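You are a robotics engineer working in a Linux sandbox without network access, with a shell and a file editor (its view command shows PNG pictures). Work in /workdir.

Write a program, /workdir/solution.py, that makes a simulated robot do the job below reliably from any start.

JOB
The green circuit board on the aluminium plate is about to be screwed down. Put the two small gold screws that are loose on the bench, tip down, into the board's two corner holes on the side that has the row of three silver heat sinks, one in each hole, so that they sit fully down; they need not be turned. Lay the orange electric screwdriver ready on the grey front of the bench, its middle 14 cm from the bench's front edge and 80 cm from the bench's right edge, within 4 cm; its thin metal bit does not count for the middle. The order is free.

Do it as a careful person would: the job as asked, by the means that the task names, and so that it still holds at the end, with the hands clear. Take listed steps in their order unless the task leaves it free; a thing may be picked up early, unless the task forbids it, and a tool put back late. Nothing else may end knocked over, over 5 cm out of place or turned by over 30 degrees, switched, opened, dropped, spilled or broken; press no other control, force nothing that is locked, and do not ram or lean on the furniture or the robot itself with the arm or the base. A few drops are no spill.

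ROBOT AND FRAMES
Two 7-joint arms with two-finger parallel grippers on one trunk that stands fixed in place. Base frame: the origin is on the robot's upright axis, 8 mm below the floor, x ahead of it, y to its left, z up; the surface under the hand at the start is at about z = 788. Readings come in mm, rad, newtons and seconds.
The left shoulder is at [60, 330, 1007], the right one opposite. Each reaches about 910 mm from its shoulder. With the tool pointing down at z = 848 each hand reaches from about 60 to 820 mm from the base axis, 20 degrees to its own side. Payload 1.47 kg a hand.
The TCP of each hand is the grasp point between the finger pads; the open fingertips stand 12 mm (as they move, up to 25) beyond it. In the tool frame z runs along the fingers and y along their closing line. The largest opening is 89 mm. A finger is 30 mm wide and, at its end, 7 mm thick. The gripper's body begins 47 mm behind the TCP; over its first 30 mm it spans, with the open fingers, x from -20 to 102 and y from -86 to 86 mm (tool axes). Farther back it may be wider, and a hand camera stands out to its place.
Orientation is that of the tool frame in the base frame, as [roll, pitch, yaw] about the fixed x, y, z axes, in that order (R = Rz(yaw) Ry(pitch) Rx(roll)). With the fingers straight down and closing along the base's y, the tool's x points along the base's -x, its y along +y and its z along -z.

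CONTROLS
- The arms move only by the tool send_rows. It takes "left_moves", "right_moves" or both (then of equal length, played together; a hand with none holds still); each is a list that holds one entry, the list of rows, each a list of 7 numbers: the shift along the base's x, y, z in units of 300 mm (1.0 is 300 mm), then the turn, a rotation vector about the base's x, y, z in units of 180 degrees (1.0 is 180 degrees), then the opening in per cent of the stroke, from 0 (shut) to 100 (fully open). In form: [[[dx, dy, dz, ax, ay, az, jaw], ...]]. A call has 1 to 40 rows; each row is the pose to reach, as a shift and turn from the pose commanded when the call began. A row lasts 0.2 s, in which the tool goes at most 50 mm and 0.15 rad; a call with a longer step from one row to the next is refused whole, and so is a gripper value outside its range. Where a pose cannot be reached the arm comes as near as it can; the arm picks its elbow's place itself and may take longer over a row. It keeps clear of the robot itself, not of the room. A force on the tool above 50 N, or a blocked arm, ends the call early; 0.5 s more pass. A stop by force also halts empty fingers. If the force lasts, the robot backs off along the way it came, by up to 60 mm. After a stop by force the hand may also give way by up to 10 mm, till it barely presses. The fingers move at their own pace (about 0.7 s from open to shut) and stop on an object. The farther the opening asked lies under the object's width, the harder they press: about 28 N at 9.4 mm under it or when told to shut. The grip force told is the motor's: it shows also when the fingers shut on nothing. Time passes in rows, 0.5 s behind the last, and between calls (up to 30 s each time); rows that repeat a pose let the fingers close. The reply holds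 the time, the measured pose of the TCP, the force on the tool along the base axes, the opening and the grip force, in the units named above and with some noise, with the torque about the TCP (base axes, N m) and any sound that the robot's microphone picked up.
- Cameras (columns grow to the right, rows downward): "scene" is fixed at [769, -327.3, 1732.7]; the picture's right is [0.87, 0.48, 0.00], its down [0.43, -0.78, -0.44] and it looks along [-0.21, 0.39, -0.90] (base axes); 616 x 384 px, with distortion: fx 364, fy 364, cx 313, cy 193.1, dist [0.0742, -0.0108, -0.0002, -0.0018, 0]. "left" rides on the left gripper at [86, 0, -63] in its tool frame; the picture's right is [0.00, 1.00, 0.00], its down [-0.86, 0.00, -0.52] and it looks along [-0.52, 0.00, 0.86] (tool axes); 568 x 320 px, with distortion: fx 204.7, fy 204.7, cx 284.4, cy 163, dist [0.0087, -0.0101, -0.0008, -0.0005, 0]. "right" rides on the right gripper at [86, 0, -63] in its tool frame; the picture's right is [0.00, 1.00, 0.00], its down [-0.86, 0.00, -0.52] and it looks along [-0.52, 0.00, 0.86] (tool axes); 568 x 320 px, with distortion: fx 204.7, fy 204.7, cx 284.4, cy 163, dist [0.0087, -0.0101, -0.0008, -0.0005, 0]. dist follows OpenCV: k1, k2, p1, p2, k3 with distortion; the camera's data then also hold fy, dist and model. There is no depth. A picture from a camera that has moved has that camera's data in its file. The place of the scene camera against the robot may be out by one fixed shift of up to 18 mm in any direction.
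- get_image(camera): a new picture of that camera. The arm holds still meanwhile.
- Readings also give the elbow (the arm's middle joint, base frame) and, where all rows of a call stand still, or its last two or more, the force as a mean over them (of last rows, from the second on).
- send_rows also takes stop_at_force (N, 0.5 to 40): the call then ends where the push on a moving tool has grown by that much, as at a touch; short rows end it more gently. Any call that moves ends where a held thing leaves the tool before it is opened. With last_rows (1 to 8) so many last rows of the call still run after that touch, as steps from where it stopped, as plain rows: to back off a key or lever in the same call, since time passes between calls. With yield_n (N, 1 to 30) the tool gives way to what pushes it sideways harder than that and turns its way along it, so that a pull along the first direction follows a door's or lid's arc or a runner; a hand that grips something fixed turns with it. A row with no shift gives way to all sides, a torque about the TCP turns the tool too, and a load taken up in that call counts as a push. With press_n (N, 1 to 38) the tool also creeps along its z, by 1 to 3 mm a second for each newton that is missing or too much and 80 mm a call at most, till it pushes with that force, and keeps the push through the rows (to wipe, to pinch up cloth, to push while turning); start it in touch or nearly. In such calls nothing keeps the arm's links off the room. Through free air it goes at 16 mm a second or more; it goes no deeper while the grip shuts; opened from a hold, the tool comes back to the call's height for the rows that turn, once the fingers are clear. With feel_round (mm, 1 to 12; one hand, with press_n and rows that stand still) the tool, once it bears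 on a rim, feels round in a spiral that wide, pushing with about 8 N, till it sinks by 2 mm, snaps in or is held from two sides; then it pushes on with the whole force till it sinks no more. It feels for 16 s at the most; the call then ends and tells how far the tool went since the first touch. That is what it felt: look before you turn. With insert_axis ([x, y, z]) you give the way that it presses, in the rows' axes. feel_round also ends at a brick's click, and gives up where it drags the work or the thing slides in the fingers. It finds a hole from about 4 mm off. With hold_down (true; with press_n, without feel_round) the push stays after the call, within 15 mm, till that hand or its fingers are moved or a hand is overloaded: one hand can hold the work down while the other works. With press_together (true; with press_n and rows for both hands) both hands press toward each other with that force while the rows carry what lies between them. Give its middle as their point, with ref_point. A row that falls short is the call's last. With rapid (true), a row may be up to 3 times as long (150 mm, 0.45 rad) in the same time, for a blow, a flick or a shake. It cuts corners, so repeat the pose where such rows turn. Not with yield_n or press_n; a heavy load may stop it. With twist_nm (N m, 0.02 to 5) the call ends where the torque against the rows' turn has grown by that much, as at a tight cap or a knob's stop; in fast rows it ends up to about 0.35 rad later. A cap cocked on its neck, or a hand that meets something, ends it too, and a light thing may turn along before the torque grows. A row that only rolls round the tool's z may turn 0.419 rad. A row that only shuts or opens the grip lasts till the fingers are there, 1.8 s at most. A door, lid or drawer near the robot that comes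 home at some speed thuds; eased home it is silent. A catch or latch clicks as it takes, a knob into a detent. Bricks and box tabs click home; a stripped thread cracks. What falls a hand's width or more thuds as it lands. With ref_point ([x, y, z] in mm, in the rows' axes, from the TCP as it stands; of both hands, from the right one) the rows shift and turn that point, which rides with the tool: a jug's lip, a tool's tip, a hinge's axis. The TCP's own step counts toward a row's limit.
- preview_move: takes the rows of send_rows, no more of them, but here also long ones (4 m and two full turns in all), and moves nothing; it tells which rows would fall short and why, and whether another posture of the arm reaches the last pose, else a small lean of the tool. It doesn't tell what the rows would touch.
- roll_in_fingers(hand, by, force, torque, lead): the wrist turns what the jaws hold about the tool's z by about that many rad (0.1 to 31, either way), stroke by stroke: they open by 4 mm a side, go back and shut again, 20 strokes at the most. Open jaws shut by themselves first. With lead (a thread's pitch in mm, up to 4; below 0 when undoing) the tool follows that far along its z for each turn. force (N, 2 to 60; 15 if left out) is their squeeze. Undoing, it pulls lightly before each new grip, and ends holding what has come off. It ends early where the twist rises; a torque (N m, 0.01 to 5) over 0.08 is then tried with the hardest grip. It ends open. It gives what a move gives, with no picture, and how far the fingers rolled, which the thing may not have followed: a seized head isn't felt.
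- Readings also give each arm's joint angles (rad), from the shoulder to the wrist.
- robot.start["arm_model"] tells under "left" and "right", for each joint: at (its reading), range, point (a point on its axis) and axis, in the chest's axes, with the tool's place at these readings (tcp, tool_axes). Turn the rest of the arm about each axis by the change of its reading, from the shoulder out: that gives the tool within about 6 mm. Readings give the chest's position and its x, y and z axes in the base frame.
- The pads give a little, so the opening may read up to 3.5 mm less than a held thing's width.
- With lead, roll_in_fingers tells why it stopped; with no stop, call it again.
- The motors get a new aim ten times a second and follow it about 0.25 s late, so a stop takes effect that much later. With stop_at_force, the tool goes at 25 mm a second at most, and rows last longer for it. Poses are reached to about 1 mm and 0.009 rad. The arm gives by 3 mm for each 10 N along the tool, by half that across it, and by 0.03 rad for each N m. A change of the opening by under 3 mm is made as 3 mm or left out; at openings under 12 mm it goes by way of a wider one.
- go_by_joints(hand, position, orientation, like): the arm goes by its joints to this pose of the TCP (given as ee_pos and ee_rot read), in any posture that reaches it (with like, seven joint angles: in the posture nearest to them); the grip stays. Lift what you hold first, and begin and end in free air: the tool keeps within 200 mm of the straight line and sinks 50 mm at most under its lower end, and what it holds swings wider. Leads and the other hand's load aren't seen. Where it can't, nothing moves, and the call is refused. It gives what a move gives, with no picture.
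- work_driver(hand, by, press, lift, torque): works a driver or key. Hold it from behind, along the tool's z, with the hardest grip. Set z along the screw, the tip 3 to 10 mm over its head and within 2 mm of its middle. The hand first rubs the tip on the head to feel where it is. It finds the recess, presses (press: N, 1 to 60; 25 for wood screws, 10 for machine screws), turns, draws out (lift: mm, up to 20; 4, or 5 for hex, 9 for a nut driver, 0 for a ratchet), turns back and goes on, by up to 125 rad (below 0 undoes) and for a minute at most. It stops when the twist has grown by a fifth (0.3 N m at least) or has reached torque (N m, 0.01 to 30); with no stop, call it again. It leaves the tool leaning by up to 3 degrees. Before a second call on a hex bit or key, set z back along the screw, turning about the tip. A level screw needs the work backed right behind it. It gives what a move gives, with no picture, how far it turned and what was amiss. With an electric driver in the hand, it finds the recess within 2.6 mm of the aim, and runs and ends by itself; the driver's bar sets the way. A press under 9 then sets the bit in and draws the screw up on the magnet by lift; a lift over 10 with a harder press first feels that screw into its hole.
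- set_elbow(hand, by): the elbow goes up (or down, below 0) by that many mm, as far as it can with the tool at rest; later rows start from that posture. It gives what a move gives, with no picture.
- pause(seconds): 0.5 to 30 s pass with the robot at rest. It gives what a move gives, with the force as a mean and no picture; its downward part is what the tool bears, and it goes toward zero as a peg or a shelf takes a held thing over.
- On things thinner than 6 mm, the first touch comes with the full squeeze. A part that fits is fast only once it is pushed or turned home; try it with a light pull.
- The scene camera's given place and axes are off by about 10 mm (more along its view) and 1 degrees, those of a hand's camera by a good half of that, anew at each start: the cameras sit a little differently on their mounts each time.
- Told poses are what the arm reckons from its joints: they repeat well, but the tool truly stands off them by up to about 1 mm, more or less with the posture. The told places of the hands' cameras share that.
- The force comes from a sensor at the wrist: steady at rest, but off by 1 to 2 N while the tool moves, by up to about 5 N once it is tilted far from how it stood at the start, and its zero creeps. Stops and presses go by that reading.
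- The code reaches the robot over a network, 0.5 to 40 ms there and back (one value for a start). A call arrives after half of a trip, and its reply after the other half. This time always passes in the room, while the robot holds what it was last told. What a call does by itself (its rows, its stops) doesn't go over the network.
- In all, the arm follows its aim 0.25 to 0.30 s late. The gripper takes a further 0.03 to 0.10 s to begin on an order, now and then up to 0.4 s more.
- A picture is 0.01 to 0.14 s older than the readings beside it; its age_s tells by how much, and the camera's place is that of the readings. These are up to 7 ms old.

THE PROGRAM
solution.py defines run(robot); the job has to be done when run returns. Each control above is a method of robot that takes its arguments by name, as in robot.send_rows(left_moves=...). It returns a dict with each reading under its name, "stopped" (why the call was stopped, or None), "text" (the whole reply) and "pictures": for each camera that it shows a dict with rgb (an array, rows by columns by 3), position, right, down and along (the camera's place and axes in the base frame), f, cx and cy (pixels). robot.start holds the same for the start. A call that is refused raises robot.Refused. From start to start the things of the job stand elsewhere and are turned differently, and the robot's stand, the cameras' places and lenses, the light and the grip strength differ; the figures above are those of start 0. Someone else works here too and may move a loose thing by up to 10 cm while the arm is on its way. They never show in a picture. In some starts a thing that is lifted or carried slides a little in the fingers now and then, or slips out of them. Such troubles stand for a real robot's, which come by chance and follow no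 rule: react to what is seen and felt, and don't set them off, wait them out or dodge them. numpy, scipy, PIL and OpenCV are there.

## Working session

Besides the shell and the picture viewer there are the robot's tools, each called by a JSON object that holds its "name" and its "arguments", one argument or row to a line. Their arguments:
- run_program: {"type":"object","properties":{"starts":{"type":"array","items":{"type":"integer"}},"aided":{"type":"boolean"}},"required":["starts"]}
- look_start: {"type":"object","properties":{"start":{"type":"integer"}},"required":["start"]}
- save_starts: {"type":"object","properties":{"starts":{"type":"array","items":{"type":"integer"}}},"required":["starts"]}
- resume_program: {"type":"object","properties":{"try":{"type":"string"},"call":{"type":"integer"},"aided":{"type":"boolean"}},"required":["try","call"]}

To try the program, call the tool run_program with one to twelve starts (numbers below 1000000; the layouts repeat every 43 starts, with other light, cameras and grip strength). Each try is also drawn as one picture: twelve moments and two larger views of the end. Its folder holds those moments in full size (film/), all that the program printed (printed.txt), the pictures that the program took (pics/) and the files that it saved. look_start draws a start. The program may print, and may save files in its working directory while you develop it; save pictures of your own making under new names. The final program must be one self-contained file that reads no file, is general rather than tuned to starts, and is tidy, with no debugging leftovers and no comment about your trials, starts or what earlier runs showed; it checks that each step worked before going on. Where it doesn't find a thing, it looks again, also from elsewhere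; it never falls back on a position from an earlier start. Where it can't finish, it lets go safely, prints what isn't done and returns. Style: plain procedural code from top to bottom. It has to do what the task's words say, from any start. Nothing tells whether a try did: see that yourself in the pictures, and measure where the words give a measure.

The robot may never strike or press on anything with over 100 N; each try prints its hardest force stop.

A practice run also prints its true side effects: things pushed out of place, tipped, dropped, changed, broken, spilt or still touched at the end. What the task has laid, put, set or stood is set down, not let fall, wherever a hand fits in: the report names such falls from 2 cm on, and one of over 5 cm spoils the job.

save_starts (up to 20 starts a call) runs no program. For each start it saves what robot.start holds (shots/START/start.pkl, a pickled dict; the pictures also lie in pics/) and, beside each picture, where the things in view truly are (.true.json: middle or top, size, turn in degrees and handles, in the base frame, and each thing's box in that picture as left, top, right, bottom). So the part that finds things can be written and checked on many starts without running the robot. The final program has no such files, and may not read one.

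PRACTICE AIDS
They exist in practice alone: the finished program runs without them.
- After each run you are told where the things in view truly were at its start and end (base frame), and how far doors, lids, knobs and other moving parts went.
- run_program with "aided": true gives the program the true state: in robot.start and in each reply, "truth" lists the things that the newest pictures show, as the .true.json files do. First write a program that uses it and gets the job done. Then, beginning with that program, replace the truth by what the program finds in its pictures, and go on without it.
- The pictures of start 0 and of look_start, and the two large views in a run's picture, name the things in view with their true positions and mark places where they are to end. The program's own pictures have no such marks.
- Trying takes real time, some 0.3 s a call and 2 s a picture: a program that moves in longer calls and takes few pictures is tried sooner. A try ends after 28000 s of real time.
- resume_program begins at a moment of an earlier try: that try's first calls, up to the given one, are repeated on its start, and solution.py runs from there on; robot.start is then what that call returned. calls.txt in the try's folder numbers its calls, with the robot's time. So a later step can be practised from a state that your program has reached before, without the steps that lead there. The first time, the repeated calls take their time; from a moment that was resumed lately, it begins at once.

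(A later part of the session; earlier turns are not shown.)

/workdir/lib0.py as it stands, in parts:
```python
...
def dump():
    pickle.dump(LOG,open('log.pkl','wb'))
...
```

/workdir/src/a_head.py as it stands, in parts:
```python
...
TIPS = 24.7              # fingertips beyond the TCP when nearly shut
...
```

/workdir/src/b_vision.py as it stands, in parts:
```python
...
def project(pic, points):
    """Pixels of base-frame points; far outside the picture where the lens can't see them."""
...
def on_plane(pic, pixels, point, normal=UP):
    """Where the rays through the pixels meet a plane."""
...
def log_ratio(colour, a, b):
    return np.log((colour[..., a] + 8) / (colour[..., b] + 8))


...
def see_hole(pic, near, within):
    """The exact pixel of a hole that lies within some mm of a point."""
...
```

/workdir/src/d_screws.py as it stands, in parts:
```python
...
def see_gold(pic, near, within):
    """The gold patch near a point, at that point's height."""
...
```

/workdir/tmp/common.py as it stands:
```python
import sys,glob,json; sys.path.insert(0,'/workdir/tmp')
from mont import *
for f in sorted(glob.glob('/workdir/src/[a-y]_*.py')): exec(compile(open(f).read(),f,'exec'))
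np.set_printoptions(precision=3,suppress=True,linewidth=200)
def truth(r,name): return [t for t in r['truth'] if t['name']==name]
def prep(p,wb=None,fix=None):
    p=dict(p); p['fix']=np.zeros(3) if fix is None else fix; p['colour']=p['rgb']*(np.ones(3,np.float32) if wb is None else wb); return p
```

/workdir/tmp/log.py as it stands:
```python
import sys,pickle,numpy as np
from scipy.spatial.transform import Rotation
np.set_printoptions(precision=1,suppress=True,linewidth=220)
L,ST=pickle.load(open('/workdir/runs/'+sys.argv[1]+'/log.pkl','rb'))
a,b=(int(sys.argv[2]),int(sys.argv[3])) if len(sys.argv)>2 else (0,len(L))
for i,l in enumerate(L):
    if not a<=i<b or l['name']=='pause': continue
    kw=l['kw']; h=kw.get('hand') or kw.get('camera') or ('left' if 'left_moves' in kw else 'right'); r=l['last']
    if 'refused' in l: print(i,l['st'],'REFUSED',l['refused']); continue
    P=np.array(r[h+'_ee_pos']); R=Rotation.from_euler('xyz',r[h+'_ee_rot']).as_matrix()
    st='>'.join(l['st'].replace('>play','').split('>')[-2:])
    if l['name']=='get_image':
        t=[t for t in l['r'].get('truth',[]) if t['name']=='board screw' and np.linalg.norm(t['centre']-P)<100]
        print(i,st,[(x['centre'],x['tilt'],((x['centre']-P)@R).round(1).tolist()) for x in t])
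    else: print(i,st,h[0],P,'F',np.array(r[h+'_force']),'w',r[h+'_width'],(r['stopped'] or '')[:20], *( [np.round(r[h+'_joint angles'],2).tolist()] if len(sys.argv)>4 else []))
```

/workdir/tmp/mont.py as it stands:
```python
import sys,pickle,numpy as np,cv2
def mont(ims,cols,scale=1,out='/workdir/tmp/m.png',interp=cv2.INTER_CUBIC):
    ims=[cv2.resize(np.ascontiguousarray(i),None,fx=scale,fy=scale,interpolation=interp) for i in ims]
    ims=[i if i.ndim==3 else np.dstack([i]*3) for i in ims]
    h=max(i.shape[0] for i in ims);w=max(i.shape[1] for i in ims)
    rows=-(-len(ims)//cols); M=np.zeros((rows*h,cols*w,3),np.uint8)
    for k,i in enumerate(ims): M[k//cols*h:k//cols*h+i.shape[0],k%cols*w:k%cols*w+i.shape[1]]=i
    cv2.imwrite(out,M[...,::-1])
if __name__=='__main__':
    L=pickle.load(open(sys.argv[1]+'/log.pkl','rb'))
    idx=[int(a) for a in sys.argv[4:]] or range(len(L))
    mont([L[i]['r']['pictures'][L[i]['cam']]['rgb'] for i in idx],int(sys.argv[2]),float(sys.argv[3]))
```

{"name": "run_program", "arguments": {
  "starts": [0,3,4,5,6,7,8,9,10,11],
  "aided": true
}}

```text
start 0: the program ran to its end; ended at 195 s after 155 calls; force stops 0; side effects: none; picture: runs/009_start0/film.png
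truly, at the start (base frame, mm): near left screw hole top [707.0, 196.0, 797.0], turned -94.0 degrees; near right screw hole top [704.0, 29.0, 797.0], turned -94.0 degrees; electric screwdriver middle [589.0, -227.0, 810.0], turned -95.0 degrees; grey bench front top [480.0, 275.0, 788.0], turned -94.0 degrees; direction switch middle [586.0, -223.0, 834.0], slid to 0.0 (shut 0.0, open 9.0); torque ring middle [596.0, -126.0, 810.0], turned to -0.0 degrees (shut -60.0, open 60.0); screwdriver bit middle [600.0, -85.0, 810.0], turned to -0.0 degrees (shut 0.0, open 360.0); screwdriver trigger middle [616.0, -183.0, 810.0], turned to -0.0 degrees (shut 0.0, open 6.0); air screwdriver bit middle [768.0, -116.0, 796.0], turned to 0.0 degrees (shut 0.0, open 360.0); aluminium chassis plate middle [797.0, 86.0, 835.0], turned -91.0 degrees
truly, at the end (base frame, mm): near left screw hole top [707.0, 196.0, 797.0], turned -94.0 degrees; board screw middle [706.0, 29.0, 798.0], turned -100.0 degrees; near right screw hole top [704.0, 29.0, 797.0], turned -94.0 degrees; electric screwdriver middle [589.0, -227.0, 810.0], turned -95.0 degrees; grey bench front top [480.0, 275.0, 788.0], turned -94.0 degrees; direction switch middle [586.0, -223.0, 834.0], slid to 0.0 (shut 0.0, open 9.0); bright blue parts bin middle [683.0, 505.0, 811.0], turned -96.0 degrees
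truly, parts that move: direction switch slides from 0 (shut) to 9 (open) mm: 0 at the start, 0 to 0 on the way, 0 at the end; torque ring turns from -60 (shut) to 60 (open) degrees: -0 at the start, -0 to -0 on the way, -0 at the end; screwdriver bit turns from 0 (shut) to 360 (open) degrees: -0 at the start, -0 to -0 on the way, -0 at the end; screwdriver trigger turns from 0 (shut) to 6 (open) degrees: -0 at the start, -0 to -0 on the way, -0 at the end; air screwdriver bit turns from 0 (shut) to 360 (open) degrees: 0 at the start, 0 to 0 on the way, 0 at the end

start 3: the program ran to its end; ended at 193 s after 150 calls; force stops 0; side effects: none; picture: runs/009_start3/film.png
truly, at the start (base frame, mm): board screw middle [458.0, 389.0, 787.0], turned -85.0 degrees; near left screw hole top [658.0, 315.0, 797.0], turned -85.0 degrees; board screw middle [474.0, 220.0, 787.0], turned -85.0 degrees; near right screw hole top [682.0, 150.0, 797.0], turned -85.0 degrees; electric screwdriver middle [657.0, -109.0, 810.0], turned -136.0 degrees; grey bench front top [421.0, 356.0, 788.0], turned -85.0 degrees; bright blue parts bin middle [583.0, 616.0, 811.0], turned -87.0 degrees; dark blue parts bin middle [658.0, 617.0, 808.0], turned -86.0 degrees; screwdriver trigger middle [706.0, -92.0, 810.0], turned to -0.0 degrees (shut 0.0, open 6.0); torque ring middle [727.0, -36.0, 810.0], turned to 0.0 degrees (shut -60.0, open 60.0); dark green screw box middle [742.0, 600.0, 814.0], turned -86.0 degrees; screwdriver bit middle [756.0, -8.0, 810.0], turned to -0.0 degrees (shut 0.0, open 360.0); terminal screw middle [580.0, 771.0, 791.0], turned 116.0 degrees; power board middle [742.0, 243.0, 827.0], turned -82.0 degrees; air screwdriver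 bit middle [769.0, 18.0, 796.0], turned to 0.0 degrees (shut 0.0, open 360.0)
truly, at the end (base frame, mm): near left screw hole top [658.0, 315.0, 797.0], turned -85.0 degrees; board screw middle [682.0, 150.0, 796.0], turned -88.0 degrees; near right screw hole top [682.0, 150.0, 797.0], turned -85.0 degrees; electric screwdriver middle [657.0, -109.0, 810.0], turned -136.0 degrees; grey bench front top [421.0, 356.0, 788.0], turned -85.0 degrees; bright blue parts bin middle [583.0, 616.0, 811.0], turned -87.0 degrees
truly, parts that move: screwdriver trigger turns from 0 (shut) to 6 (open) degrees: -0 at the start, -0 to -0 on the way, -0 at the end; torque ring turns from -60 (shut) to 60 (open) degrees: 0 at the start, 0 to 0 on the way, 0 at the end; screwdriver bit turns from 0 (shut) to 360 (open) degrees: -0 at the start, -0 to -0 on the way, -0 at the end; air screwdriver bit turns from 0 (shut) to 360 (open) degrees: 0 at the start, 0 to 0 on the way, 0 at the end; direction switch slides from 0 (shut) to 9 (open) mm: 0 at the start, 0 to 0 on the way, 0 at the end; air screwdriver lever turns from 0 (shut) to 6 (open) degrees: -0 at the start, -0 to -0 on the way, -0 at the end

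start 4: the program ran to its end; ended at 193 s after 158 calls; force stops 0; side effects: none; picture: runs/009_start4/film.png
truly, at the start (base frame, mm): near left screw hole top [683.0, 65.0, 788.0], turned -94.0 degrees; board screw middle [486.0, 0.0, 777.0], turned -94.0 degrees; near right screw hole top [681.0, -102.0, 788.0], turned -94.0 degrees; electric screwdriver middle [608.0, -370.0, 801.0], turned -98.0 degrees; grey bench front top [455.0, 142.0, 779.0], turned -94.0 degrees; direction switch middle [605.0, -366.0, 825.0], slid to 0.0 (shut 0.0, open 9.0); torque ring middle [619.0, -270.0, 801.0], turned to -0.0 degrees (shut -60.0, open 60.0); screwdriver trigger middle [636.0, -327.0, 801.0], turned to -0.0 degrees (shut 0.0, open 6.0); screwdriver bit middle [624.0, -229.0, 801.0], turned to -0.0 degrees (shut 0.0, open 360.0); air screwdriver bit middle [746.0, -246.0, 787.0], turned to 0.0 degrees (shut 0.0, open 360.0); coiled air hose middle [887.0, -359.0, 1038.0]; small panel lug middle [815.0, -342.0, 781.0], turned -174.0 degrees; sensor lead middle [823.0, -210.0, 794.0]; sensor lead middle [824.0, -206.0, 794.0]; aluminium chassis plate middle [773.0, -44.0, 826.0], turned -91.0 degrees; thermistor wire middle [824.0, -129.0, 834.0]
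truly, at the end (base frame, mm): board screw middle [683.0, 65.0, 787.0], turned -105.0 degrees; near left screw hole top [683.0, 65.0, 788.0], turned -94.0 degrees; board screw middle [681.0, -102.0, 787.0], turned -103.0 degrees; near right screw hole top [681.0, -102.0, 788.0], turned -94.0 degrees; electric screwdriver middle [608.0, -370.0, 801.0], turned -98.0 degrees; grey bench front top [455.0, 142.0, 779.0], turned -94.0 degrees; direction switch middle [605.0, -366.0, 825.0], slid to 0.0 (shut 0.0, open 9.0); screwdriver trigger middle [636.0, -327.0, 801.0], turned to -0.0 degrees (shut 0.0, open 6.0); bright blue parts bin middle [656.0, 374.0, 802.0], turned -96.0 degrees; torque ring middle [619.0, -270.0, 801.0], turned to -0.0 degrees (shut -60.0, open 60.0); screwdriver bit middle [624.0, -229.0, 801.0], turned to -0.0 degrees (shut 0.0, open 360.0)
truly, parts that move: direction switch slides from 0 (shut) to 9 (open) mm: 0 at the start, 0 to 0 on the way, 0 at the end; torque ring turns from -60 (shut) to 60 (open) degrees: -0 at the start, -0 to -0 on the way, -0 at the end; screwdriver trigger turns from 0 (shut) to 6 (open) degrees: -0 at the start, -0 to -0 on the way, -0 at the end; screwdriver bit turns from 0 (shut) to 360 (open) degrees: -0 at the start, -0 to -0 on the way, -0 at the end; air screwdriver bit turns from 0 (shut) to 360 (open) degrees: 0 at the start, 0 to 0 on the way, 0 at the end

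start 5: the program ran to its end; ended at 158 s after 133 calls; force stops 0; side effects: none; picture: runs/009_start5/film.png
truly, at the start (base frame, mm): near left screw hole top [639.0, 126.0, 781.0], turned -94.0 degrees; near right screw hole top [636.0, -41.0, 781.0], turned -94.0 degrees; electric screwdriver middle [577.0, -267.0, 794.0], turned -153.0 degrees; grey bench front top [412.0, 204.0, 772.0], turned -94.0 degrees; direction switch middle [579.0, -263.0, 818.0], slid to 0.0 (shut 0.0, open 9.0); screwdriver trigger middle [628.0, -265.0, 794.0], turned to -0.0 degrees (shut 0.0, open 6.0); torque ring middle [665.0, -219.0, 794.0], turned to 0.0 degrees (shut -60.0, open 60.0); power board middle [710.0, 41.0, 811.0], turned -91.0 degrees; screwdriver bit middle [702.0, -200.0, 794.0], turned to -0.0 degrees (shut 0.0, open 360.0); air screwdriver bit middle [700.0, -186.0, 780.0], turned to 0.0 degrees (shut 0.0, open 360.0); bright blue parts bin middle [614.0, 435.0, 795.0], turned -96.0 degrees; aluminium chassis plate middle [728.0, 16.0, 819.0], turned -91.0 degrees; thermistor wire middle [779.0, -69.0, 827.0]; dark blue parts bin middle [688.0, 424.0, 792.0], turned -96.0 degrees; coiled air hose middle [840.0, -299.0, 1031.0]; sensor lead middle [778.0, -150.0, 787.0]
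truly, at the end (base frame, mm): near left screw hole top [639.0, 126.0, 781.0], turned -94.0 degrees; board screw middle [636.0, -41.0, 780.0], turned -83.0 degrees; near right screw hole top [636.0, -41.0, 781.0], turned -94.0 degrees; electric screwdriver middle [577.0, -267.0, 794.0], turned -153.0 degrees; grey bench front top [412.0, 204.0, 772.0], turned -94.0 degrees; bright blue parts bin middle [614.0, 435.0, 795.0], turned -96.0 degrees; direction switch middle [579.0, -263.0, 818.0], slid to 0.0 (shut 0.0, open 9.0); screwdriver trigger middle [628.0, -265.0, 794.0], turned to -0.0 degrees (shut 0.0, open 6.0); dark blue parts bin middle [688.0, 424.0, 792.0], turned -96.0 degrees
truly, parts that move: direction switch slides from 0 (shut) to 9 (open) mm: 0 at the start, 0 to 0 on the way, 0 at the end; screwdriver trigger turns from 0 (shut) to 6 (open) degrees: -0 at the start, -0 to -0 on the way, -0 at the end; torque ring turns from -60 (shut) to 60 (open) degrees: 0 at the start, 0 to 0 on the way, 0 at the end; screwdriver bit turns from 0 (shut) to 360 (open) degrees: -0 at the start, -0 to -0 on the way, -0 at the end; air screwdriver bit turns from 0 (shut) to 360 (open) degrees: 0 at the start, 0 to 0 on the way, 0 at the end

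start 6: the program ran to its end; ended at 177 s after 144 calls; force stops 0; side effects: none; picture: runs/009_start6/film.png
truly, at the start (base frame, mm): board screw middle [368.0, 248.0, 783.0], turned -86.0 degrees; near left screw hole top [566.0, 170.0, 793.0], turned -86.0 degrees; board screw middle [381.0, 79.0, 783.0], turned -86.0 degrees; near right screw hole top [587.0, 5.0, 793.0], turned -86.0 degrees; electric screwdriver middle [532.0, -190.0, 806.0], turned -168.0 degrees; grey bench front top [330.0, 215.0, 784.0], turned -86.0 degrees; direction switch middle [535.0, -186.0, 830.0], slid to 0.0 (shut 0.0, open 9.0); power board middle [649.0, 97.0, 823.0], turned -83.0 degrees; bright blue parts bin middle [497.0, 473.0, 807.0], turned -88.0 degrees; screwdriver trigger middle [582.0, -202.0, 806.0], turned to -0.0 degrees (shut 0.0, open 6.0); dark blue parts bin middle [573.0, 472.0, 804.0], turned -87.0 degrees; aluminium chassis plate middle [670.0, 75.0, 831.0], turned -83.0 degrees; torque ring middle [630.0, -166.0, 806.0], turned to 0.0 degrees (shut -60.0, open 60.0); dark green screw box middle [656.0, 454.0, 810.0], turned -87.0 degrees; screwdriver bit middle [671.0, -158.0, 806.0], turned to -0.0 degrees (shut 0.0, open 360.0); thermistor wire middle [733.0, -3.0, 840.0]
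truly, at the end (base frame, mm): near left screw hole top [566.0, 170.0, 793.0], turned -86.0 degrees; board screw middle [588.0, 4.0, 792.0], turned -60.0 degrees; near right screw hole top [587.0, 5.0, 793.0], turned -86.0 degrees; electric screwdriver middle [532.0, -190.0, 806.0], turned -168.0 degrees; grey bench front top [330.0, 215.0, 784.0], turned -86.0 degrees; bright blue parts bin middle [497.0, 473.0, 807.0], turned -88.0 degrees; dark blue parts bin middle [573.0, 472.0, 804.0], turned -87.0 degrees; direction switch middle [535.0, -186.0, 830.0], slid to 0.0 (shut 0.0, open 9.0); white screw pot middle [504.0, 710.0, 801.0], turned -86.0 degrees; screwdriver cord middle [632.0, -530.0, 789.0]; dark green screw box middle [656.0, 454.0, 810.0], turned -87.0 degrees; screwdriver trigger middle [582.0, -202.0, 806.0], turned to -0.0 degrees (shut 0.0, open 6.0)
truly, parts that move: direction switch slides from 0 (shut) to 9 (open) mm: 0 at the start, 0 to 0 on the way, 0 at the end; screwdriver trigger turns from 0 (shut) to 6 (open) degrees: -0 at the start, -0 to -0 on the way, -0 at the end; torque ring turns from -60 (shut) to 60 (open) degrees: 0 at the start, 0 to 0 on the way, 0 at the end; screwdriver bit turns from 0 (shut) to 360 (open) degrees: -0 at the start, -0 to -0 on the way, -0 at the end; air screwdriver bit turns from 0 (shut) to 360 (open) degrees: 0 at the start, 0 to 0 on the way, 0 at the end

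start 7: the program ran to its end; ended at 151 s after 129 calls; force stops 0; side effects: none; picture: runs/009_start7/film.png
truly, at the start (base frame, mm): board screw middle [410.0, 320.0, 779.0], turned -89.0 degrees; near left screw hole top [604.0, 231.0, 790.0], turned -89.0 degrees; board screw middle [413.0, 150.0, 779.0], turned -89.0 degrees; near right screw hole top [616.0, 65.0, 790.0], turned -89.0 degrees; electric screwdriver middle [488.0, -92.0, 802.0], turned -105.0 degrees; grey bench front top [371.0, 289.0, 780.0], turned -89.0 degrees; direction switch middle [486.0, -88.0, 826.0], slid to 0.0 (shut 0.0, open 9.0); screwdriver trigger middle [521.0, -52.0, 802.0], turned to -0.0 degrees (shut 0.0, open 6.0); torque ring middle [510.0, 6.0, 802.0], turned to -0.0 degrees (shut -60.0, open 60.0); screwdriver bit middle [521.0, 46.0, 802.0], turned to -0.0 degrees (shut 0.0, open 360.0); air screwdriver bit middle [692.0, -74.0, 789.0], turned to 0.0 degrees (shut 0.0, open 360.0); aluminium chassis plate middle [703.0, 130.0, 828.0], turned -86.0 degrees; thermistor wire middle [761.0, 49.0, 836.0]; bright blue parts bin middle [551.0, 537.0, 803.0], turned -91.0 degrees; power board middle [682.0, 153.0, 820.0], turned -86.0 degrees; coiled air hose middle [842.0, -175.0, 1040.0]
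truly, at the end (base frame, mm): near left screw hole top [604.0, 231.0, 790.0], turned -89.0 degrees; board screw middle [616.0, 64.0, 789.0], turned -88.0 degrees; near right screw hole top [616.0, 65.0, 790.0], turned -89.0 degrees; electric screwdriver middle [488.0, -94.0, 802.0], turned -107.0 degrees; grey bench front top [371.0, 289.0, 780.0], turned -89.0 degrees; bright blue parts bin middle [551.0, 537.0, 803.0], turned -91.0 degrees; dark blue parts bin middle [627.0, 532.0, 800.0], turned -90.0 degrees; screwdriver cord middle [672.0, -543.0, 785.0]
truly, parts that move: direction switch slides from 0 (shut) to 9 (open) mm: 0 at the start, 0 to 0 on the way, 0 at the end; screwdriver trigger turns from 0 (shut) to 6 (open) degrees: -0 at the start, -0 to -0 on the way, -0 at the end; torque ring turns from -60 (shut) to 60 (open) degrees: -0 at the start, -0 to -0 on the way, -0 at the end; screwdriver bit turns from 0 (shut) to 360 (open) degrees: -0 at the start, -0 to 0.3 on the way, 0.3 at the end; air screwdriver bit turns from 0 (shut) to 360 (open) degrees: 0 at the start, 0 to 0 on the way, 0 at the end

start 8: the program ran to its end; ended at 140 s after 119 calls; force stops 0; side effects: set screw is still touched; picture: runs/009_start8/film.png
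truly, at the start (base frame, mm): near left screw hole top [621.0, 102.0, 796.0], turned -89.0 degrees; near right screw hole top [634.0, -65.0, 796.0], turned -89.0 degrees; electric screwdriver middle [578.0, -342.0, 809.0], turned -118.0 degrees; grey bench front top [388.0, 159.0, 787.0], turned -89.0 degrees; direction switch middle [577.0, -337.0, 833.0], slid to 0.0 (shut 0.0, open 9.0); torque ring middle [622.0, -251.0, 809.0], turned to -0.0 degrees (shut -60.0, open 60.0); screwdriver trigger middle [619.0, -310.0, 809.0], turned to -0.0 degrees (shut 0.0, open 6.0); screwdriver bit middle [641.0, -214.0, 809.0], turned to -0.0 degrees (shut 0.0, open 360.0); air screwdriver bit middle [710.0, -203.0, 795.0], turned to 0.0 degrees (shut 0.0, open 360.0); bright blue parts bin middle [568.0, 407.0, 810.0], turned -91.0 degrees
truly, at the end (base frame, mm): board screw middle [621.0, 102.0, 795.0], turned -108.0 degrees; near left screw hole top [621.0, 102.0, 796.0], turned -89.0 degrees; board screw middle [611.0, -142.0, 814.0], turned -73.0 degrees; near right screw hole top [634.0, -65.0, 796.0], turned -89.0 degrees; electric screwdriver middle [578.0, -342.0, 809.0], turned -118.0 degrees; grey bench front top [388.0, 159.0, 787.0], turned -89.0 degrees; screwdriver bit middle [641.0, -214.0, 809.0], turned to -0.0 degrees (shut 0.0, open 360.0); torque ring middle [622.0, -251.0, 809.0], turned to -0.0 degrees (shut -60.0, open 60.0); air screwdriver bit middle [710.0, -203.0, 795.0], turned to 0.0 degrees (shut 0.0, open 360.0); aluminium chassis plate middle [720.0, 1.0, 834.0], turned -86.0 degrees; screwdriver trigger middle [619.0, -310.0, 809.0], turned to -0.0 degrees (shut 0.0, open 6.0); sensor lead middle [785.0, -157.0, 802.0]; sensor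 lead middle [785.0, -161.0, 802.0]; power board middle [700.0, 24.0, 826.0], turned -86.0 degrees; direction switch middle [577.0, -337.0, 833.0], slid to 0.0 (shut 0.0, open 9.0); air screwdriver middle [808.0, -197.0, 795.0], turned 4.0 degrees
truly, parts that move: direction switch slides from 0 (shut) to 9 (open) mm: 0 at the start, 0 to 0 on the way, 0 at the end; torque ring turns from -60 (shut) to 60 (open) degrees: -0 at the start, -0 to -0 on the way, -0 at the end; screwdriver trigger turns from 0 (shut) to 6 (open) degrees: -0 at the start, -0 to -0 on the way, -0 at the end; screwdriver bit turns from 0 (shut) to 360 (open) degrees: -0 at the start, -0 to -0 on the way, -0 at the end; air screwdriver bit turns from 0 (shut) to 360 (open) degrees: 0 at the start, 0 to 0 on the way, 0 at the end
EXC RuntimeError("the left hand can't reach [634. -65. 797.]")

start 9: the program ran to its end; ended at 171 s after 142 calls; force stops 0; side effects: none; picture: runs/009_start9/film.png
truly, at the start (base frame, mm): near left screw hole top [713.0, 174.0, 786.0], turned -87.0 degrees; near right screw hole top [730.0, 8.0, 786.0], turned -87.0 degrees; electric screwdriver middle [653.0, -230.0, 798.0], turned -168.0 degrees; grey bench front top [477.0, 224.0, 776.0], turned -87.0 degrees; direction switch middle [656.0, -226.0, 823.0], slid to 0.0 (shut 0.0, open 9.0); screwdriver trigger middle [704.0, -243.0, 798.0], turned to -0.0 degrees (shut 0.0, open 6.0); torque ring middle [752.0, -207.0, 798.0], turned to 0.0 degrees (shut -60.0, open 60.0); screwdriver bit middle [792.0, -199.0, 798.0], turned to -0.0 degrees (shut 0.0, open 360.0); bright blue parts bin middle [650.0, 478.0, 799.0], turned -89.0 degrees; air screwdriver bit middle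 [811.0, -128.0, 785.0], turned to 0.0 degrees (shut 0.0, open 360.0)
truly, at the end (base frame, mm): near left screw hole top [713.0, 174.0, 786.0], turned -87.0 degrees; board screw middle [732.0, 8.0, 787.0], turned -83.0 degrees; near right screw hole top [730.0, 8.0, 786.0], turned -87.0 degrees; electric screwdriver middle [653.0, -230.0, 798.0], turned -168.0 degrees; grey bench front top [477.0, 224.0, 776.0], turned -87.0 degrees; bright blue parts bin middle [650.0, 478.0, 799.0], turned -89.0 degrees
truly, parts that move: direction switch slides from 0 (shut) to 9 (open) mm: 0 at the start, 0 to 0 on the way, 0 at the end; screwdriver trigger turns from 0 (shut) to 6 (open) degrees: -0 at the start, -0 to -0 on the way, -0 at the end; torque ring turns from -60 (shut) to 60 (open) degrees: 0 at the start, 0 to 0 on the way, 0 at the end; screwdriver bit turns from 0 (shut) to 360 (open) degrees: -0 at the start, -0 to -0 on the way, -0 at the end; air screwdriver bit turns from 0 (shut) to 360 (open) degrees: 0 at the start, 0 to 0 on the way, 0 at the end

start 10: the program ran to its end; ended at 177 s after 138 calls; force stops 0; side effects: set screw is still touched; picture: runs/009_start10/film.png
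truly, at the start (base frame, mm): board screw middle [502.0, 256.0, 772.0], turned -88.0 degrees; near left screw hole top [697.0, 170.0, 783.0], turned -88.0 degrees; near right screw hole top [712.0, 4.0, 783.0], turned -88.0 degrees; electric screwdriver middle [707.0, -267.0, 796.0], turned -85.0 degrees; grey bench front top [463.0, 224.0, 774.0], turned -88.0 degrees; screwdriver bit middle [692.0, -125.0, 796.0], turned to -0.0 degrees (shut 0.0, open 360.0); torque ring middle [695.0, -167.0, 796.0], turned to -0.0 degrees (shut -60.0, open 60.0); direction switch middle [703.0, -263.0, 820.0], slid to 0.0 (shut 0.0, open 9.0); screwdriver trigger middle [725.0, -218.0, 796.0], turned to -0.0 degrees (shut 0.0, open 6.0); power board middle [777.0, 93.0, 813.0], turned -85.0 degrees; air screwdriver bit middle [791.0, -133.0, 782.0], turned to 0.0 degrees (shut 0.0, open 360.0); bright blue parts bin middle [640.0, 475.0, 797.0], turned -90.0 degrees; aluminium chassis plate middle [798.0, 71.0, 821.0], turned -85.0 degrees
truly, at the end (base frame, mm): board screw middle [698.0, 170.0, 782.0], turned -104.0 degrees; near left screw hole top [697.0, 170.0, 783.0], turned -88.0 degrees; board screw middle [713.0, 4.0, 787.0], turned -82.0 degrees; near right screw hole top [712.0, 4.0, 783.0], turned -88.0 degrees; electric screwdriver middle [707.0, -267.0, 796.0], turned -85.0 degrees; grey bench front top [463.0, 224.0, 774.0], turned -88.0 degrees; aluminium chassis plate middle [798.0, 71.0, 821.0], turned -85.0 degrees; power board middle [777.0, 93.0, 813.0], turned -85.0 degrees; screwdriver bit middle [692.0, -125.0, 796.0], turned to -2.9 degrees (shut 0.0, open 360.0); thermistor wire middle [858.0, -9.0, 829.0]; air screwdriver bit middle [791.0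, -133.0, 782.0], turned to 0.0 degrees (shut 0.0, open 360.0); torque ring middle [695.0, -166.0, 796.0], turned to -0.0 degrees (shut -60.0, open 60.0); sensor lead middle [865.0, -86.0, 789.0]; sensor lead middle [865.0, -90.0, 789.0]; screwdriver trigger middle [725.0, -218.0, 796.0], turned to -0.0 degrees (shut 0.0, open 6.0); air screwdriver middle [889.0, -125.0, 782.0], turned 5.0 degrees
truly, parts that move: screwdriver bit turns from 0 (shut) to 360 (open) degrees: -0 at the start, -2.9 to -0 on the way, -2.9 at the end; torque ring turns from -60 (shut) to 60 (open) degrees: -0 at the start, -0 to -0 on the way, -0 at the end; direction switch slides from 0 (shut) to 9 (open) mm: 0 at the start, 0 to 0 on the way, 0 at the end; screwdriver trigger turns from 0 (shut) to 6 (open) degrees: -0 at the start, -0 to -0 on the way, -0 at the end; air screwdriver bit turns from 0 (shut) to 360 (open) degrees: 0 at the start, 0 to 0 on the way, 0 at the end
EXC RuntimeError('insert')

start 11: the program ran to its end; ended at 214 s after 170 calls; force stops 0; side effects: none; picture: runs/009_start11/film.png
truly, at the start (base frame, mm): near left screw hole top [724.0, 84.0, 788.0], turned -91.0 degrees; near right screw hole top [729.0, -83.0, 788.0], turned -91.0 degrees; electric screwdriver middle [699.0, -343.0, 800.0], turned -57.0 degrees; grey bench front top [493.0, 151.0, 778.0], turned -91.0 degrees; screwdriver bit middle [618.0, -226.0, 800.0], turned to -0.0 degrees (shut 0.0, open 360.0); torque ring middle [641.0, -260.0, 800.0], turned to -0.0 degrees (shut -60.0, open 60.0); direction switch middle [694.0, -341.0, 824.0], slid to 0.0 (shut 0.0, open 9.0); screwdriver trigger middle [692.0, -291.0, 800.0], turned to -0.0 degrees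 (shut 0.0, open 6.0); power board middle [799.0, 3.0, 818.0], turned -88.0 degrees; air screwdriver bit middle [800.0, -224.0, 787.0], turned to 0.0 degrees (shut 0.0, open 360.0); bright blue parts bin middle [683.0, 392.0, 801.0], turned -93.0 degrees
truly, at the end (base frame, mm): board screw middle [723.0, 85.0, 787.0], turned -95.0 degrees; near left screw hole top [724.0, 84.0, 788.0], turned -91.0 degrees; near right screw hole top [729.0, -83.0, 788.0], turned -91.0 degrees; electric screwdriver middle [699.0, -343.0, 800.0], turned -57.0 degrees; grey bench front top [493.0, 151.0, 778.0], turned -91.0 degrees; bright blue parts bin middle [683.0, 392.0, 801.0], turned -93.0 degrees; torque ring middle [641.0, -260.0, 800.0], turned to -0.0 degrees (shut -60.0, open 60.0); direction switch middle [694.0, -341.0, 824.0], slid to 0.0 (shut 0.0, open 9.0); screwdriver bit middle [618.0, -226.0, 800.0], turned to -0.0 degrees (shut 0.0, open 360.0)
truly, parts that move: screwdriver bit turns from 0 (shut) to 360 (open) degrees: -0 at the start, -0 to -0 on the way, -0 at the end; torque ring turns from -60 (shut) to 60 (open) degrees: -0 at the start, -0 to -0 on the way, -0 at the end; direction switch slides from 0 (shut) to 9 (open) mm: 0 at the start, 0 to 0 on the way, 0 at the end; screwdriver trigger turns from 0 (shut) to 6 (open) degrees: -0 at the start, -0 to -0 on the way, -0 at the end; air screwdriver bit turns from 0 (shut) to 360 (open) degrees: 0 at the start, 0 to 0 on the way, 0 at the end
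```

```bash
cd /workdir && cat > tmp/ins.py <<'E'
exec(open('/workdir/tmp/common.py').read())
np.set_printoptions(precision=1)
def tp(l,h):
    r=l['last']; return np.array(r[h+'_ee_pos']),Rotation.from_euler('xyz',r[h+'_ee_rot']).as_matrix()
def scr(l,P):
    t=[t for t in l['r'].get('truth',[]) if t['name']=='board screw' and np.linalg.norm(t['centre']-P)<70]
    return (np.array(t[0]['centre']),t[0]['tilt']) if t else (np.full(3,np.nan),-1)
D=[]
for d in sorted(glob.glob(f'/workdir/runs/{sys.argv[1]}_start*'),key=lambda d:int(d.split('start')[1])):
    L,ST=pickle.load(open(d+'/log.pkl','rb'))
    T=[t for l in L if l['name']=='get_image' for t in l['r']['truth'] if t['name'].startswith('near ')]
    for end,args,res in ST.get('insert_screw',[]):
        h,hole,axes,held=args[:4]
        H=min((np.array(t['top']) for t in T),key=lambda p:np.linalg.norm(p-hole))
        ii=[i for i in range(end) if L[i]['name']=='get_image'][-6:]
        P,R=tp(L[ii[2]],h); s0,t0=scr(L[ii[2]],P); s1,t1=scr(L[ii[4]],P)
        hv=np.nanmean([(scr(L[i],tp(L[i],h)[0])[0]-tp(L[i],h)[0])@tp(L[i],h)[1] for i in ii[:3]],0)
        print(d.split('start')[1],h[0],'lean %.2f'%np.arccos(-axes[2,2]),'holeerr',hole-H,'helderr',(hv-held),'pos',(P+R@held-hole),'before',s0-H,t0,'after',s1-H,t1,'seen',res)
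        D.append((d,h,hole,axes,held,ii,H,s1,t1))
pickle.dump(D,open('/workdir/tmp/ins.pkl','wb'))
E
python3 tmp/ins.py 009; python3 tmp/log.py 009_start8 114 119 j;  python3 tmp/log.py 009_start10 110 138 | grep -v settle
```

```text
0 l lean 0.00 holeerr [0.5 1.1 1.4] helderr [-0.2 -0.7  2.4] pos [ 0.4 -0.1  1.9] before [1. 0. 1.] 3 after [ 0.  0. -1.] 0 seen [ 0.5 -0.1  1. ]
0 l lean 0.03 holeerr [1.1 1.1 0.9] helderr [-0.2 -1.   2.1] pos [ 0.3 -0.2  2.4] before [2. 0. 1.] 2 after [2. 0. 1.] 0 seen [ 4.5 -0.4  1. ]
3 l lean 0.00 holeerr [-0.1  0.4  1.5] helderr [-1.  -0.5  1.5] pos [-0.  -0.   1.7] before [1. 0. 2.] 4 after [ 0.  0. -1.] 0 seen [ 0.  -0.3  1. ]
3 l lean 0.00 holeerr [0.3 0.3 1.1] helderr [-0.5 -0.3  1.2] pos [0.  0.1 2. ] before [1. 0. 2.] 0 after [ 0.  0. -1.] 0 seen [-0.2 -0.3  1. ]
4 l lean 0.00 holeerr [0.4 0.3 1. ] helderr [ 0.5 -0.1  1.7] pos [-0.1 -0.2  2.1] before [0. 0. 1.] 2 after [ 0.  0. -1.] 0 seen [1.1 0.  1. ]
4 r lean 0.00 holeerr [0.9 0.3 1.6] helderr [-0.2 -0.   2.2] pos [-0.2 -0.3  2.1] before [1. 0. 1.] 2 after [ 0.  0. -1.] 0 seen [0.9 0.3 1. ]
5 l lean 0.00 holeerr [-0.  -0.3  0.9] helderr [ 0.2 -0.4  1.1] pos [0.3 0.2 1.9] before [0. 0. 2.] 4 after [ 0.  1. -2.] 4 seen [-0.9  1.2  1. ]
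5 l lean 0.00 holeerr [ 0.4 -0.3  0.8] helderr [-0.5 -0.1  1.9] pos [0.1 0.1 2. ] before [1. 0. 1.] 2 after [ 0.  0. -1.] 0 seen [ 0.6 -0.1  1. ]
6 l lean 0.00 holeerr [1.  1.1 1.1] helderr [-0.5  0.1  1.3] pos [ 0.1 -0.2  1.8] before [2. 1. 2.] 1 after [ 0.  0. -1.] 0 seen [-0.5 -0.2  1. ]
6 l lean 0.00 holeerr [1.  0.3 0.7] helderr [-0.3 -0.   1. ] pos [ 0.1 -0.   2.2] before [2. 0. 2.] 1 after [ 1. -1. -1.] 0 seen [ 1.3 -0.5  1. ]
7 l lean 0.00 holeerr [0.6 0.4 0.3] helderr [-0.1 -0.4  1.6] pos [0.2 0.1 2. ] before [1. 0. 1.] 1 after [ 0.  0. -1.] 0 seen [ 0.3 -0.4  1. ]
7 l lean 0.00 holeerr [ 0.5 -0.2  0.3] helderr [-0.4 -0.6  1.5] pos [ 0.  -0.3  2.2] before [ 1. -1.  1.] 1 after [ 0. -1. -1.] 0 seen [ 0.3 -0.4  1. ]
8 l lean 0.00 holeerr [ 0.7 -0.2  0.5] helderr [-0.5 -0.3  1.2] pos [ 0.1 -0.   2. ] before [ 1. -1.  1.] 0 after [ 0.  0. -1.] 0 seen [0.2 0.4 1. ]
9 l lean 0.00 holeerr [-0.7  0.  -0.6] helderr [-1.3  0.   0.7] pos [-0.  -0.2  2.3] before [1. 0. 1.] 1 after [ 0.  0. -1.] 0 seen [1.6 0.6 1. ]
9 l lean 0.17 holeerr [ 0.7  0.1 -0.9] helderr [-1.1 -0.2  0.3] pos [ 0.2 -0.2  3.2] before [2. 0. 2.] 10 after [2. 0. 1.] 0 seen [4.7 0.  1. ]
10 l lean 0.00 holeerr [1.  1.3 0.7] helderr [ 0.2 -0.3  1.3] pos [-0.2 -0.2  1.9] before [1. 1. 1.] 2 after [ 1.  0. -1.] 0 seen [ 0.4 -0.2  1. ]
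11 l lean 0.01 holeerr [0.7 0.1 1.9] helderr [0.7 0.4 3. ] pos [0.1 0.2 2. ] before [0. 1. 1.] 1 after [-1.  1. -1.] 0 seen [0.2 0.2 1. ]
11 r lean 0.03 holeerr [1.  0.9 1.7] helderr [ 0.5 -0.5  2.2] pos [0.1 0.4 2.3] before [1. 1. 2.] 2 after [ 0.  0. -1.] 0 seen [ 0.9 -0.   1. ]
115 pick_screw>look [([429.0, 20.0, 812.0], 1, [-9.0, -0.4, 26.2])]
116 insert_screw>move l [ 602.2 -141.5  840.9] F [ 0.1  0.5 -0.2] w 7.0  [0.56, 1.33, 0.88, 0.39, -0.86, 1.55, -2.2]
117 insert_screw>move l [ 602.1 -141.8  839.7] F [0.  0.6 0.1] w 7.0  [0.56, 1.33, 0.89, 0.42, -0.86, 1.54, -2.2]
118 insert_screw>move l [ 601.6 -142.2  839.9] F [-0.2  0.3  0.2] w 7.0  [0.56, 1.33, 0.89, 0.42, -0.86, 1.54, -2.2]
115 insert_screw>touch_down l [700.8   3.5 809.6] F [-0.3  0.2  0.4] w 7.3 stopped in row 8 (le
117 insert_screw>touch_down l [700.7   3.6 809.8] F [0.1 0.2 0.2] w 7.3 stopped in row 6 (le
123 insert_screw>touch_down l [700.9   3.5 809.8] F [0.2 0.2 0.4] w 7.3 stopped in row 7 (le
127 insert_screw>touch_down l [701.    3.2 809.8] F [-0.2  0.2  0.6] w 7.3 stopped in row 7 (le
137 insert_screw>look [([713.0, 4.0, 787.0], 6, [-9.5, -0.9, 25.9])]
```

```bash
cd /workdir && grep '^\[' runs/009_start10/notes.txt | tail -5; python3 tmp/log.py 009_start10 70 116 | grep -v "settle\|pick_screw"; cat > tmp/b.py <<'E'
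exec(open('tmp/common.py').read())
np.set_printoptions(precision=1)
D=pickle.load(open('tmp/ins.pkl','rb')); ims=[]
for k,(d,h,hole,axes,held,ii,H,s1,t1) in enumerate(D):
    L,ST=pickle.load(open(d+'/log.pkl','rb'))
    P=[prep(L[i]['r']['pictures'][h],ST['gain'][h],ST['fix'][h]) for i in ii]
    px=see_hole(P[0],hole,5); a=None if px is None else on_plane(P[0],px,hole)
    b=see_gold(P[5],hole,10)
    print(d[-2:],s1-H,None if a is None else a-hole,None if a is None or b is None else (b-a)@axes)
    if k in (0,1,4,6,9,13,14):
        for j in (0,5,3):
            u,v=project(P[j],hole).round().astype(int); ims.append(P[j]['rgb'][v-18:v+18,u-18:u+18])
mont(ims[0::3]+ims[1::3]+ims[2::3],7,6)
E
python3 tmp/b.py
```

```text
[69] insert_screw ['left'] -> ([ 0.4 , -0.18,1.])
[78] feel_hole ['left'] -> ([713.06, 4.66, 783.68])
[81] find_screw ['left'] -> ([507.86,85.96, 774.62])
[98] pick_screw ['left'] -> ([-9.07,0., 24.7 ])
[138] Traceback (most recent call last):
70 feel_hole>set_jaw l [628.3 165.  868.7] F [-0.2  0.1  0. ] w 13.3 
71 feel_hole>move l [674.6   2.5 825.3] F [0.2 0.8 0.8] w 13.3 
72 feel_hole>move l [698.    2.1 814.3] F [-0.1 -0.2  0.4] w 13.3 
73 feel_hole>touch_down l [698.9   2.5 809.9] F [-0.4  0.5  0.8] w 13.3 stopped in row 8 (le
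75 feel_hole>look []
76 rise>move l [698.7   2.4 819.9] F [0.  0.3 0.1] w 13.3 
77 feel_hole>move l [634.4  -2.  859.7] F [ 0.1  0.6 -0.5] w 13.3 
78 find_screw>swing l [551.7 123.6 954.3] F [-0.3  0.   0.2] w 13.3 
80 find_screw>look []
94 rise>move l [498.5  86.4 810.6] F [-0.1  0.  -0.2] w 7.3 
95 rise>move l [499.   86.8 826.1] F [ 0.2  0.4 -0.7] w 7.3 
98 insert_screw>move l [680.8 -76.7 823.1] F [-0.1  0.1  0.8] w 7.3 
100 insert_screw>look [([692.0, -76.0, 798.0], 6, [-9.4, -0.2, 26.4])]
101 insert_screw>move l [681.2   0.3 824.4] F [ 0.5  0.3 -0.3] w 7.3 
102 insert_screw>move l [700.3   2.9 819. ] F [ 0.2  0.3 -0.6] w 7.3 
106 insert_screw>look [([713.0, 4.0, 792.0], 6, [-9.6, -0.7, 26.3])]
107 insert_screw>touch_down l [700.6   3.7 809.7] F [0.  0.4 0.3] w 7.3 stopped in row 16 (l
115 insert_screw>touch_down l [700.8   3.5 809.6] F [-0.3  0.2  0.4] w 7.3 stopped in row 8 (le
t0 [ 0.  0. -1.] [ 1.3 -1.1  0. ] [-0.9 -0.9  0. ]
t0 [2. 0. 1.] [-2. -1.  0.] [-4.8  2.1  0.2]
t3 [ 0.  0. -1.] [-0.4 -0.2  0. ] [-1.3 -1.3  0. ]
t3 [ 0.  0. -1.] [0.7 0.2 0. ] [-1.2  1.2  0. ]
t4 [ 0.  0. -1.] [ 0.3 -1.2  0. ] [-1.3 -0.3  0. ]
t4 [ 0.  0. -1.] [0.1 0.4 0. ] [-1.4  1.3  0. ]
t5 [ 0.  1. -2.] [ 1.  -0.4  0. ] [-0.3  0.4  0. ]
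t5 [ 0.  0. -1.] [-0.7 -0.2  0. ] [-1.1  0.7  0. ]
t6 [ 0.  0. -1.] [ 1.3 -0.9  0. ] [-0.6 -0.9  0. ]
t6 [ 1. -1. -1.] [-0.4  0.2  0. ] [-1.2  0.4  0. ]
t7 [ 0.  0. -1.] [ 0.5 -1.6  0. ] [-1.6 -0.6  0. ]
t7 [ 0. -1. -1.] [0.5 0.5 0. ] [-1.3  0.8  0. ]
t8 [ 0.  0. -1.] [ 0.6 -0.1  0. ] [-1.4 -0.8  0. ]
t9 [ 0.  0. -1.] [ 1.3 -1.7  0. ] [-2.1 -0.7  0. ]
t9 [2. 0. 1.] [-0.3  0.3  0. ] [-6.4  2.6  1.1]
10 [ 1.  0. -1.] [ 0.2 -0.5  0. ] [-1.1 -0.4  0. ]
11 [-1.  1. -1.] [-0.4 -0.   0. ] [-0.9 -0.6  0. ]
11 [ 0.  0. -1.] [-1.3 -0.6  0. ] [-1.   1.3  0. ]
```

View /workdir/tmp/m.png

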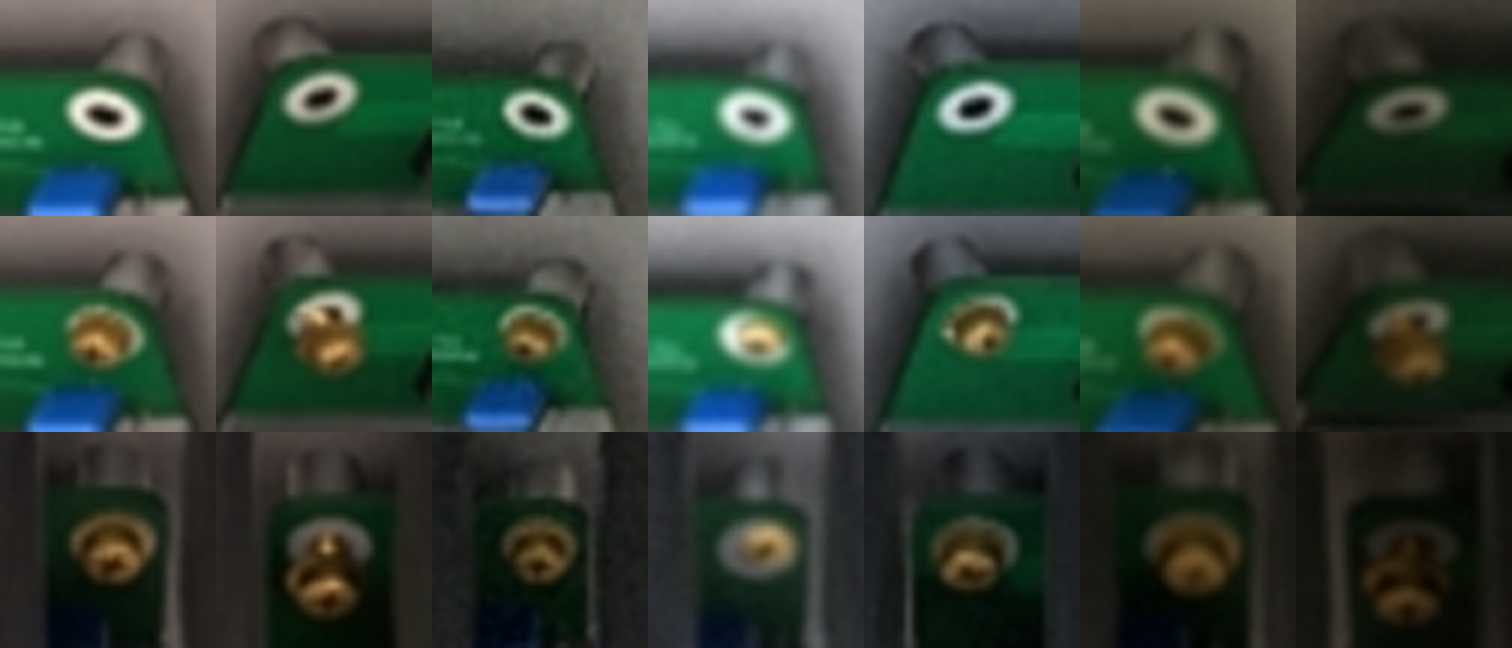

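```bash
cd /workdir && python3 - <<'E'
import pickle
L,ST=pickle.load(open('/workdir/runs/009_start5/log.pkl','rb'))
for i,l in enumerate(L):
    if l['name']=='get_image' and i>50:
        t=[(t['centre'],t['tilt'],t['yaw'],t['foot_top_z']) for t in l['r']['truth'] if t['name']=='board screw' and t['centre'][0]>600 and t['centre'][1]>100]
        if t: print(i,l['last']['time'],t)
E
python3 tmp/log.py 009_start5 31 48 | grep -v settle
```

```text
52 62.2 [([614.0, 205.0, 799.0], 4, -110.0, [792.0, 806.0])]
60 73.4 [([639.0, 125.0, 791.0], 4, -110.0, [784.0, 798.0])]
63 78.2 [([639.0, 126.0, 783.0], 4, -110.0, [776.0, 789.0])]
66 80.7 [([638.0, 127.0, 778.0], 5, -111.0, [771.0, 785.0])]
69 83.3 [([639.0, 127.0, 779.0], 4, -111.0, [772.0, 786.0])]
73 86.7 [([639.0, 127.0, 779.0], 4, -111.0, [772.0, 786.0])]
80 96.7 [([639.0, 125.0, 780.0], 0, -111.0, [774.0, 787.0])]
89 105.8 [([639.0, 125.0, 780.0], 0, -111.0, [774.0, 787.0])]
115 137.8 [([639.0, 125.0, 780.0], 0, -111.0, [774.0, 787.0])]
118 142.7 [([639.0, 125.0, 780.0], 0, -111.0, [774.0, 787.0])]
121 145.2 [([639.0, 125.0, 780.0], 0, -111.0, [774.0, 787.0])]
124 147.8 [([639.0, 125.0, 780.0], 0, -111.0, [774.0, 787.0])]
32 pick_screw>look [([454.0, 231.0, 770.0], 0, [73.6, 2.2, 51.8])]
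33 pick_screw>move l [444.3 228.8 813.1] F [0.2 0.3 0. ] w 12.7 
35 pick_screw>look [([454.0, 231.0, 770.0], 0, [-10.2, -0.6, 43.0])]
36 pick_screw>move l [443.4 228.  799.8] F [-0.1 -0.2  0.5] w 12.7 
42 pick_screw>touch_down l [443.8 228.7 796.5] F [0.1 0.1 0.5] w 12.7 stopped in row 7 (le
44 pick_screw>look [([454.0, 231.0, 770.0], 0, [-10.5, -0.3, 26.5])]
45 pick_screw>set_jaw l [443.8 228.7 796.5] F [0.1 0.1 0.5] w 7.2 
46 rise>move l [443.6 228.6 808.4] F [0.1 0.  0. ] w 7.2 
47 rise>move l [443.5 228.7 823.4] F [0.2 0.  0.2] w 7.2 
```

```bash
cd /workdir && cat > tmp/b.py <<'E'
exec(open('tmp/common.py').read())
np.set_printoptions(precision=1)
D=pickle.load(open('tmp/ins.pkl','rb')); out=[]
def head(pic,P,R,x):
    xs=np.arange(-8,12,.1)+x
    pts=P+np.array([[[a,y,TIPS-3] for y in (-1,0,1)] for a in xs])@R.T
    c=cv2.remap(pic['colour'],project(pic,pts).astype(np.float32),None,cv2.INTER_LINEAR).mean(1)
    g=log_ratio(c,0,2)
    k=np.argmax(g>.35); return xs[k]-x,g.max()
for k,(d,h,hole,axes,held,ii,H,s1,t1) in enumerate(D):
    L,ST=pickle.load(open(d+'/log.pkl','rb'))
    jj=[i for i in range(ii[2]+1) if L[i]['name']=='get_image'][-5:]
    r=[]
    for i in jj:
        l=L[i]['last']; r.append(head(prep(L[i]['r']['pictures'][h],ST['gain'][h],ST['fix'][h]),np.array(l[h+'_ee_pos']),Rotation.from_euler('xyz',l[h+'_ee_rot']).as_matrix(),held[0]))
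    r=np.array(r); out.append(r[:,0]); print(d[-2:],r[:,0],r[:,1])
print(np.mean(out,0),np.std(out,0).round(2).tolist())
E
python3 tmp/b.py
```

```text
t0 [-2.9 -2.5 -1.7 -2.8 -3.8] [1.7 1.6 1.1 1.1 1.1]
t0 [-3.7 -3.1 -3.1 -4.6 -4.6] [1.7 1.6 1.3 1.3 1.2]
t3 [-3.5 -3.1 -2.2 -3.5 -4.2] [1.4 1.2 1.  1.  1. ]
t3 [-3.5 -3.  -2.7 -1.3 -3.1] [1.4 1.4 0.9 1.  1. ]
t4 [-3.1 -2.9 -2.5 -1.5 -3.2] [1.6 1.5 1.1 1.2 1.1]
t4 [-3.7 -3.2 -3.2 -5.1 -4.5] [1.6 1.4 1.  1.1 1. ]
t5 [-3.5 -2.8 -2.6 -3.5 -4.1] [1.1 1.3 0.9 1.  1.2]
t5 [-3.8 -3.3 -2.4 -3.1 -3.6] [1.1 1.1 0.9 1.  0.9]
t6 [-3.3 -3.5 -3.9 -3.8 -4.5] [1.4 1.4 1.2 1.2 1.2]
t6 [-3.5 -3.1 -3.1 -3.1 -3.4] [1.4 1.3 1.1 1.1 0.9]
t7 [-3.1 -2.  -2.1 -2.2 -4. ] [1.1 1.5 1.  1.1 1.1]
t7 [-3.7 -3.6 -3.  -3.4 -4. ] [1.3 1.7 1.1 1.2 1.1]
t8 [-3.3 -3.  -2.6 -4.4 -4.1] [1.7 1.4 1.1 1.2 1.2]
t9 [-3.5 -3.2 -2.8 -4.4 -5.1] [1.6 1.2 1.1 1.1 1.1]
t9 [-3.7 -2.7 -3.9 -4.8 -5.4] [1.6 1.4 1.5 1.3 1.3]
10 [-3.1 -2.8 -3.1 -1.7 -3.7] [1.2 1.4 1.2 1.2 1. ]
11 [-3.4 -3.  -2.4 -2.9 -4.1] [1.5 1.3 1.1 1.2 1.1]
11 [-4.3 -3.7 -3.5 -3.9 -3.6] [1.7 1.5 1.  1.2 1. ]
[-3.5 -3.  -2.8 -3.3 -4.1] [0.32, 0.39, 0.57, 1.1, 0.59]
```

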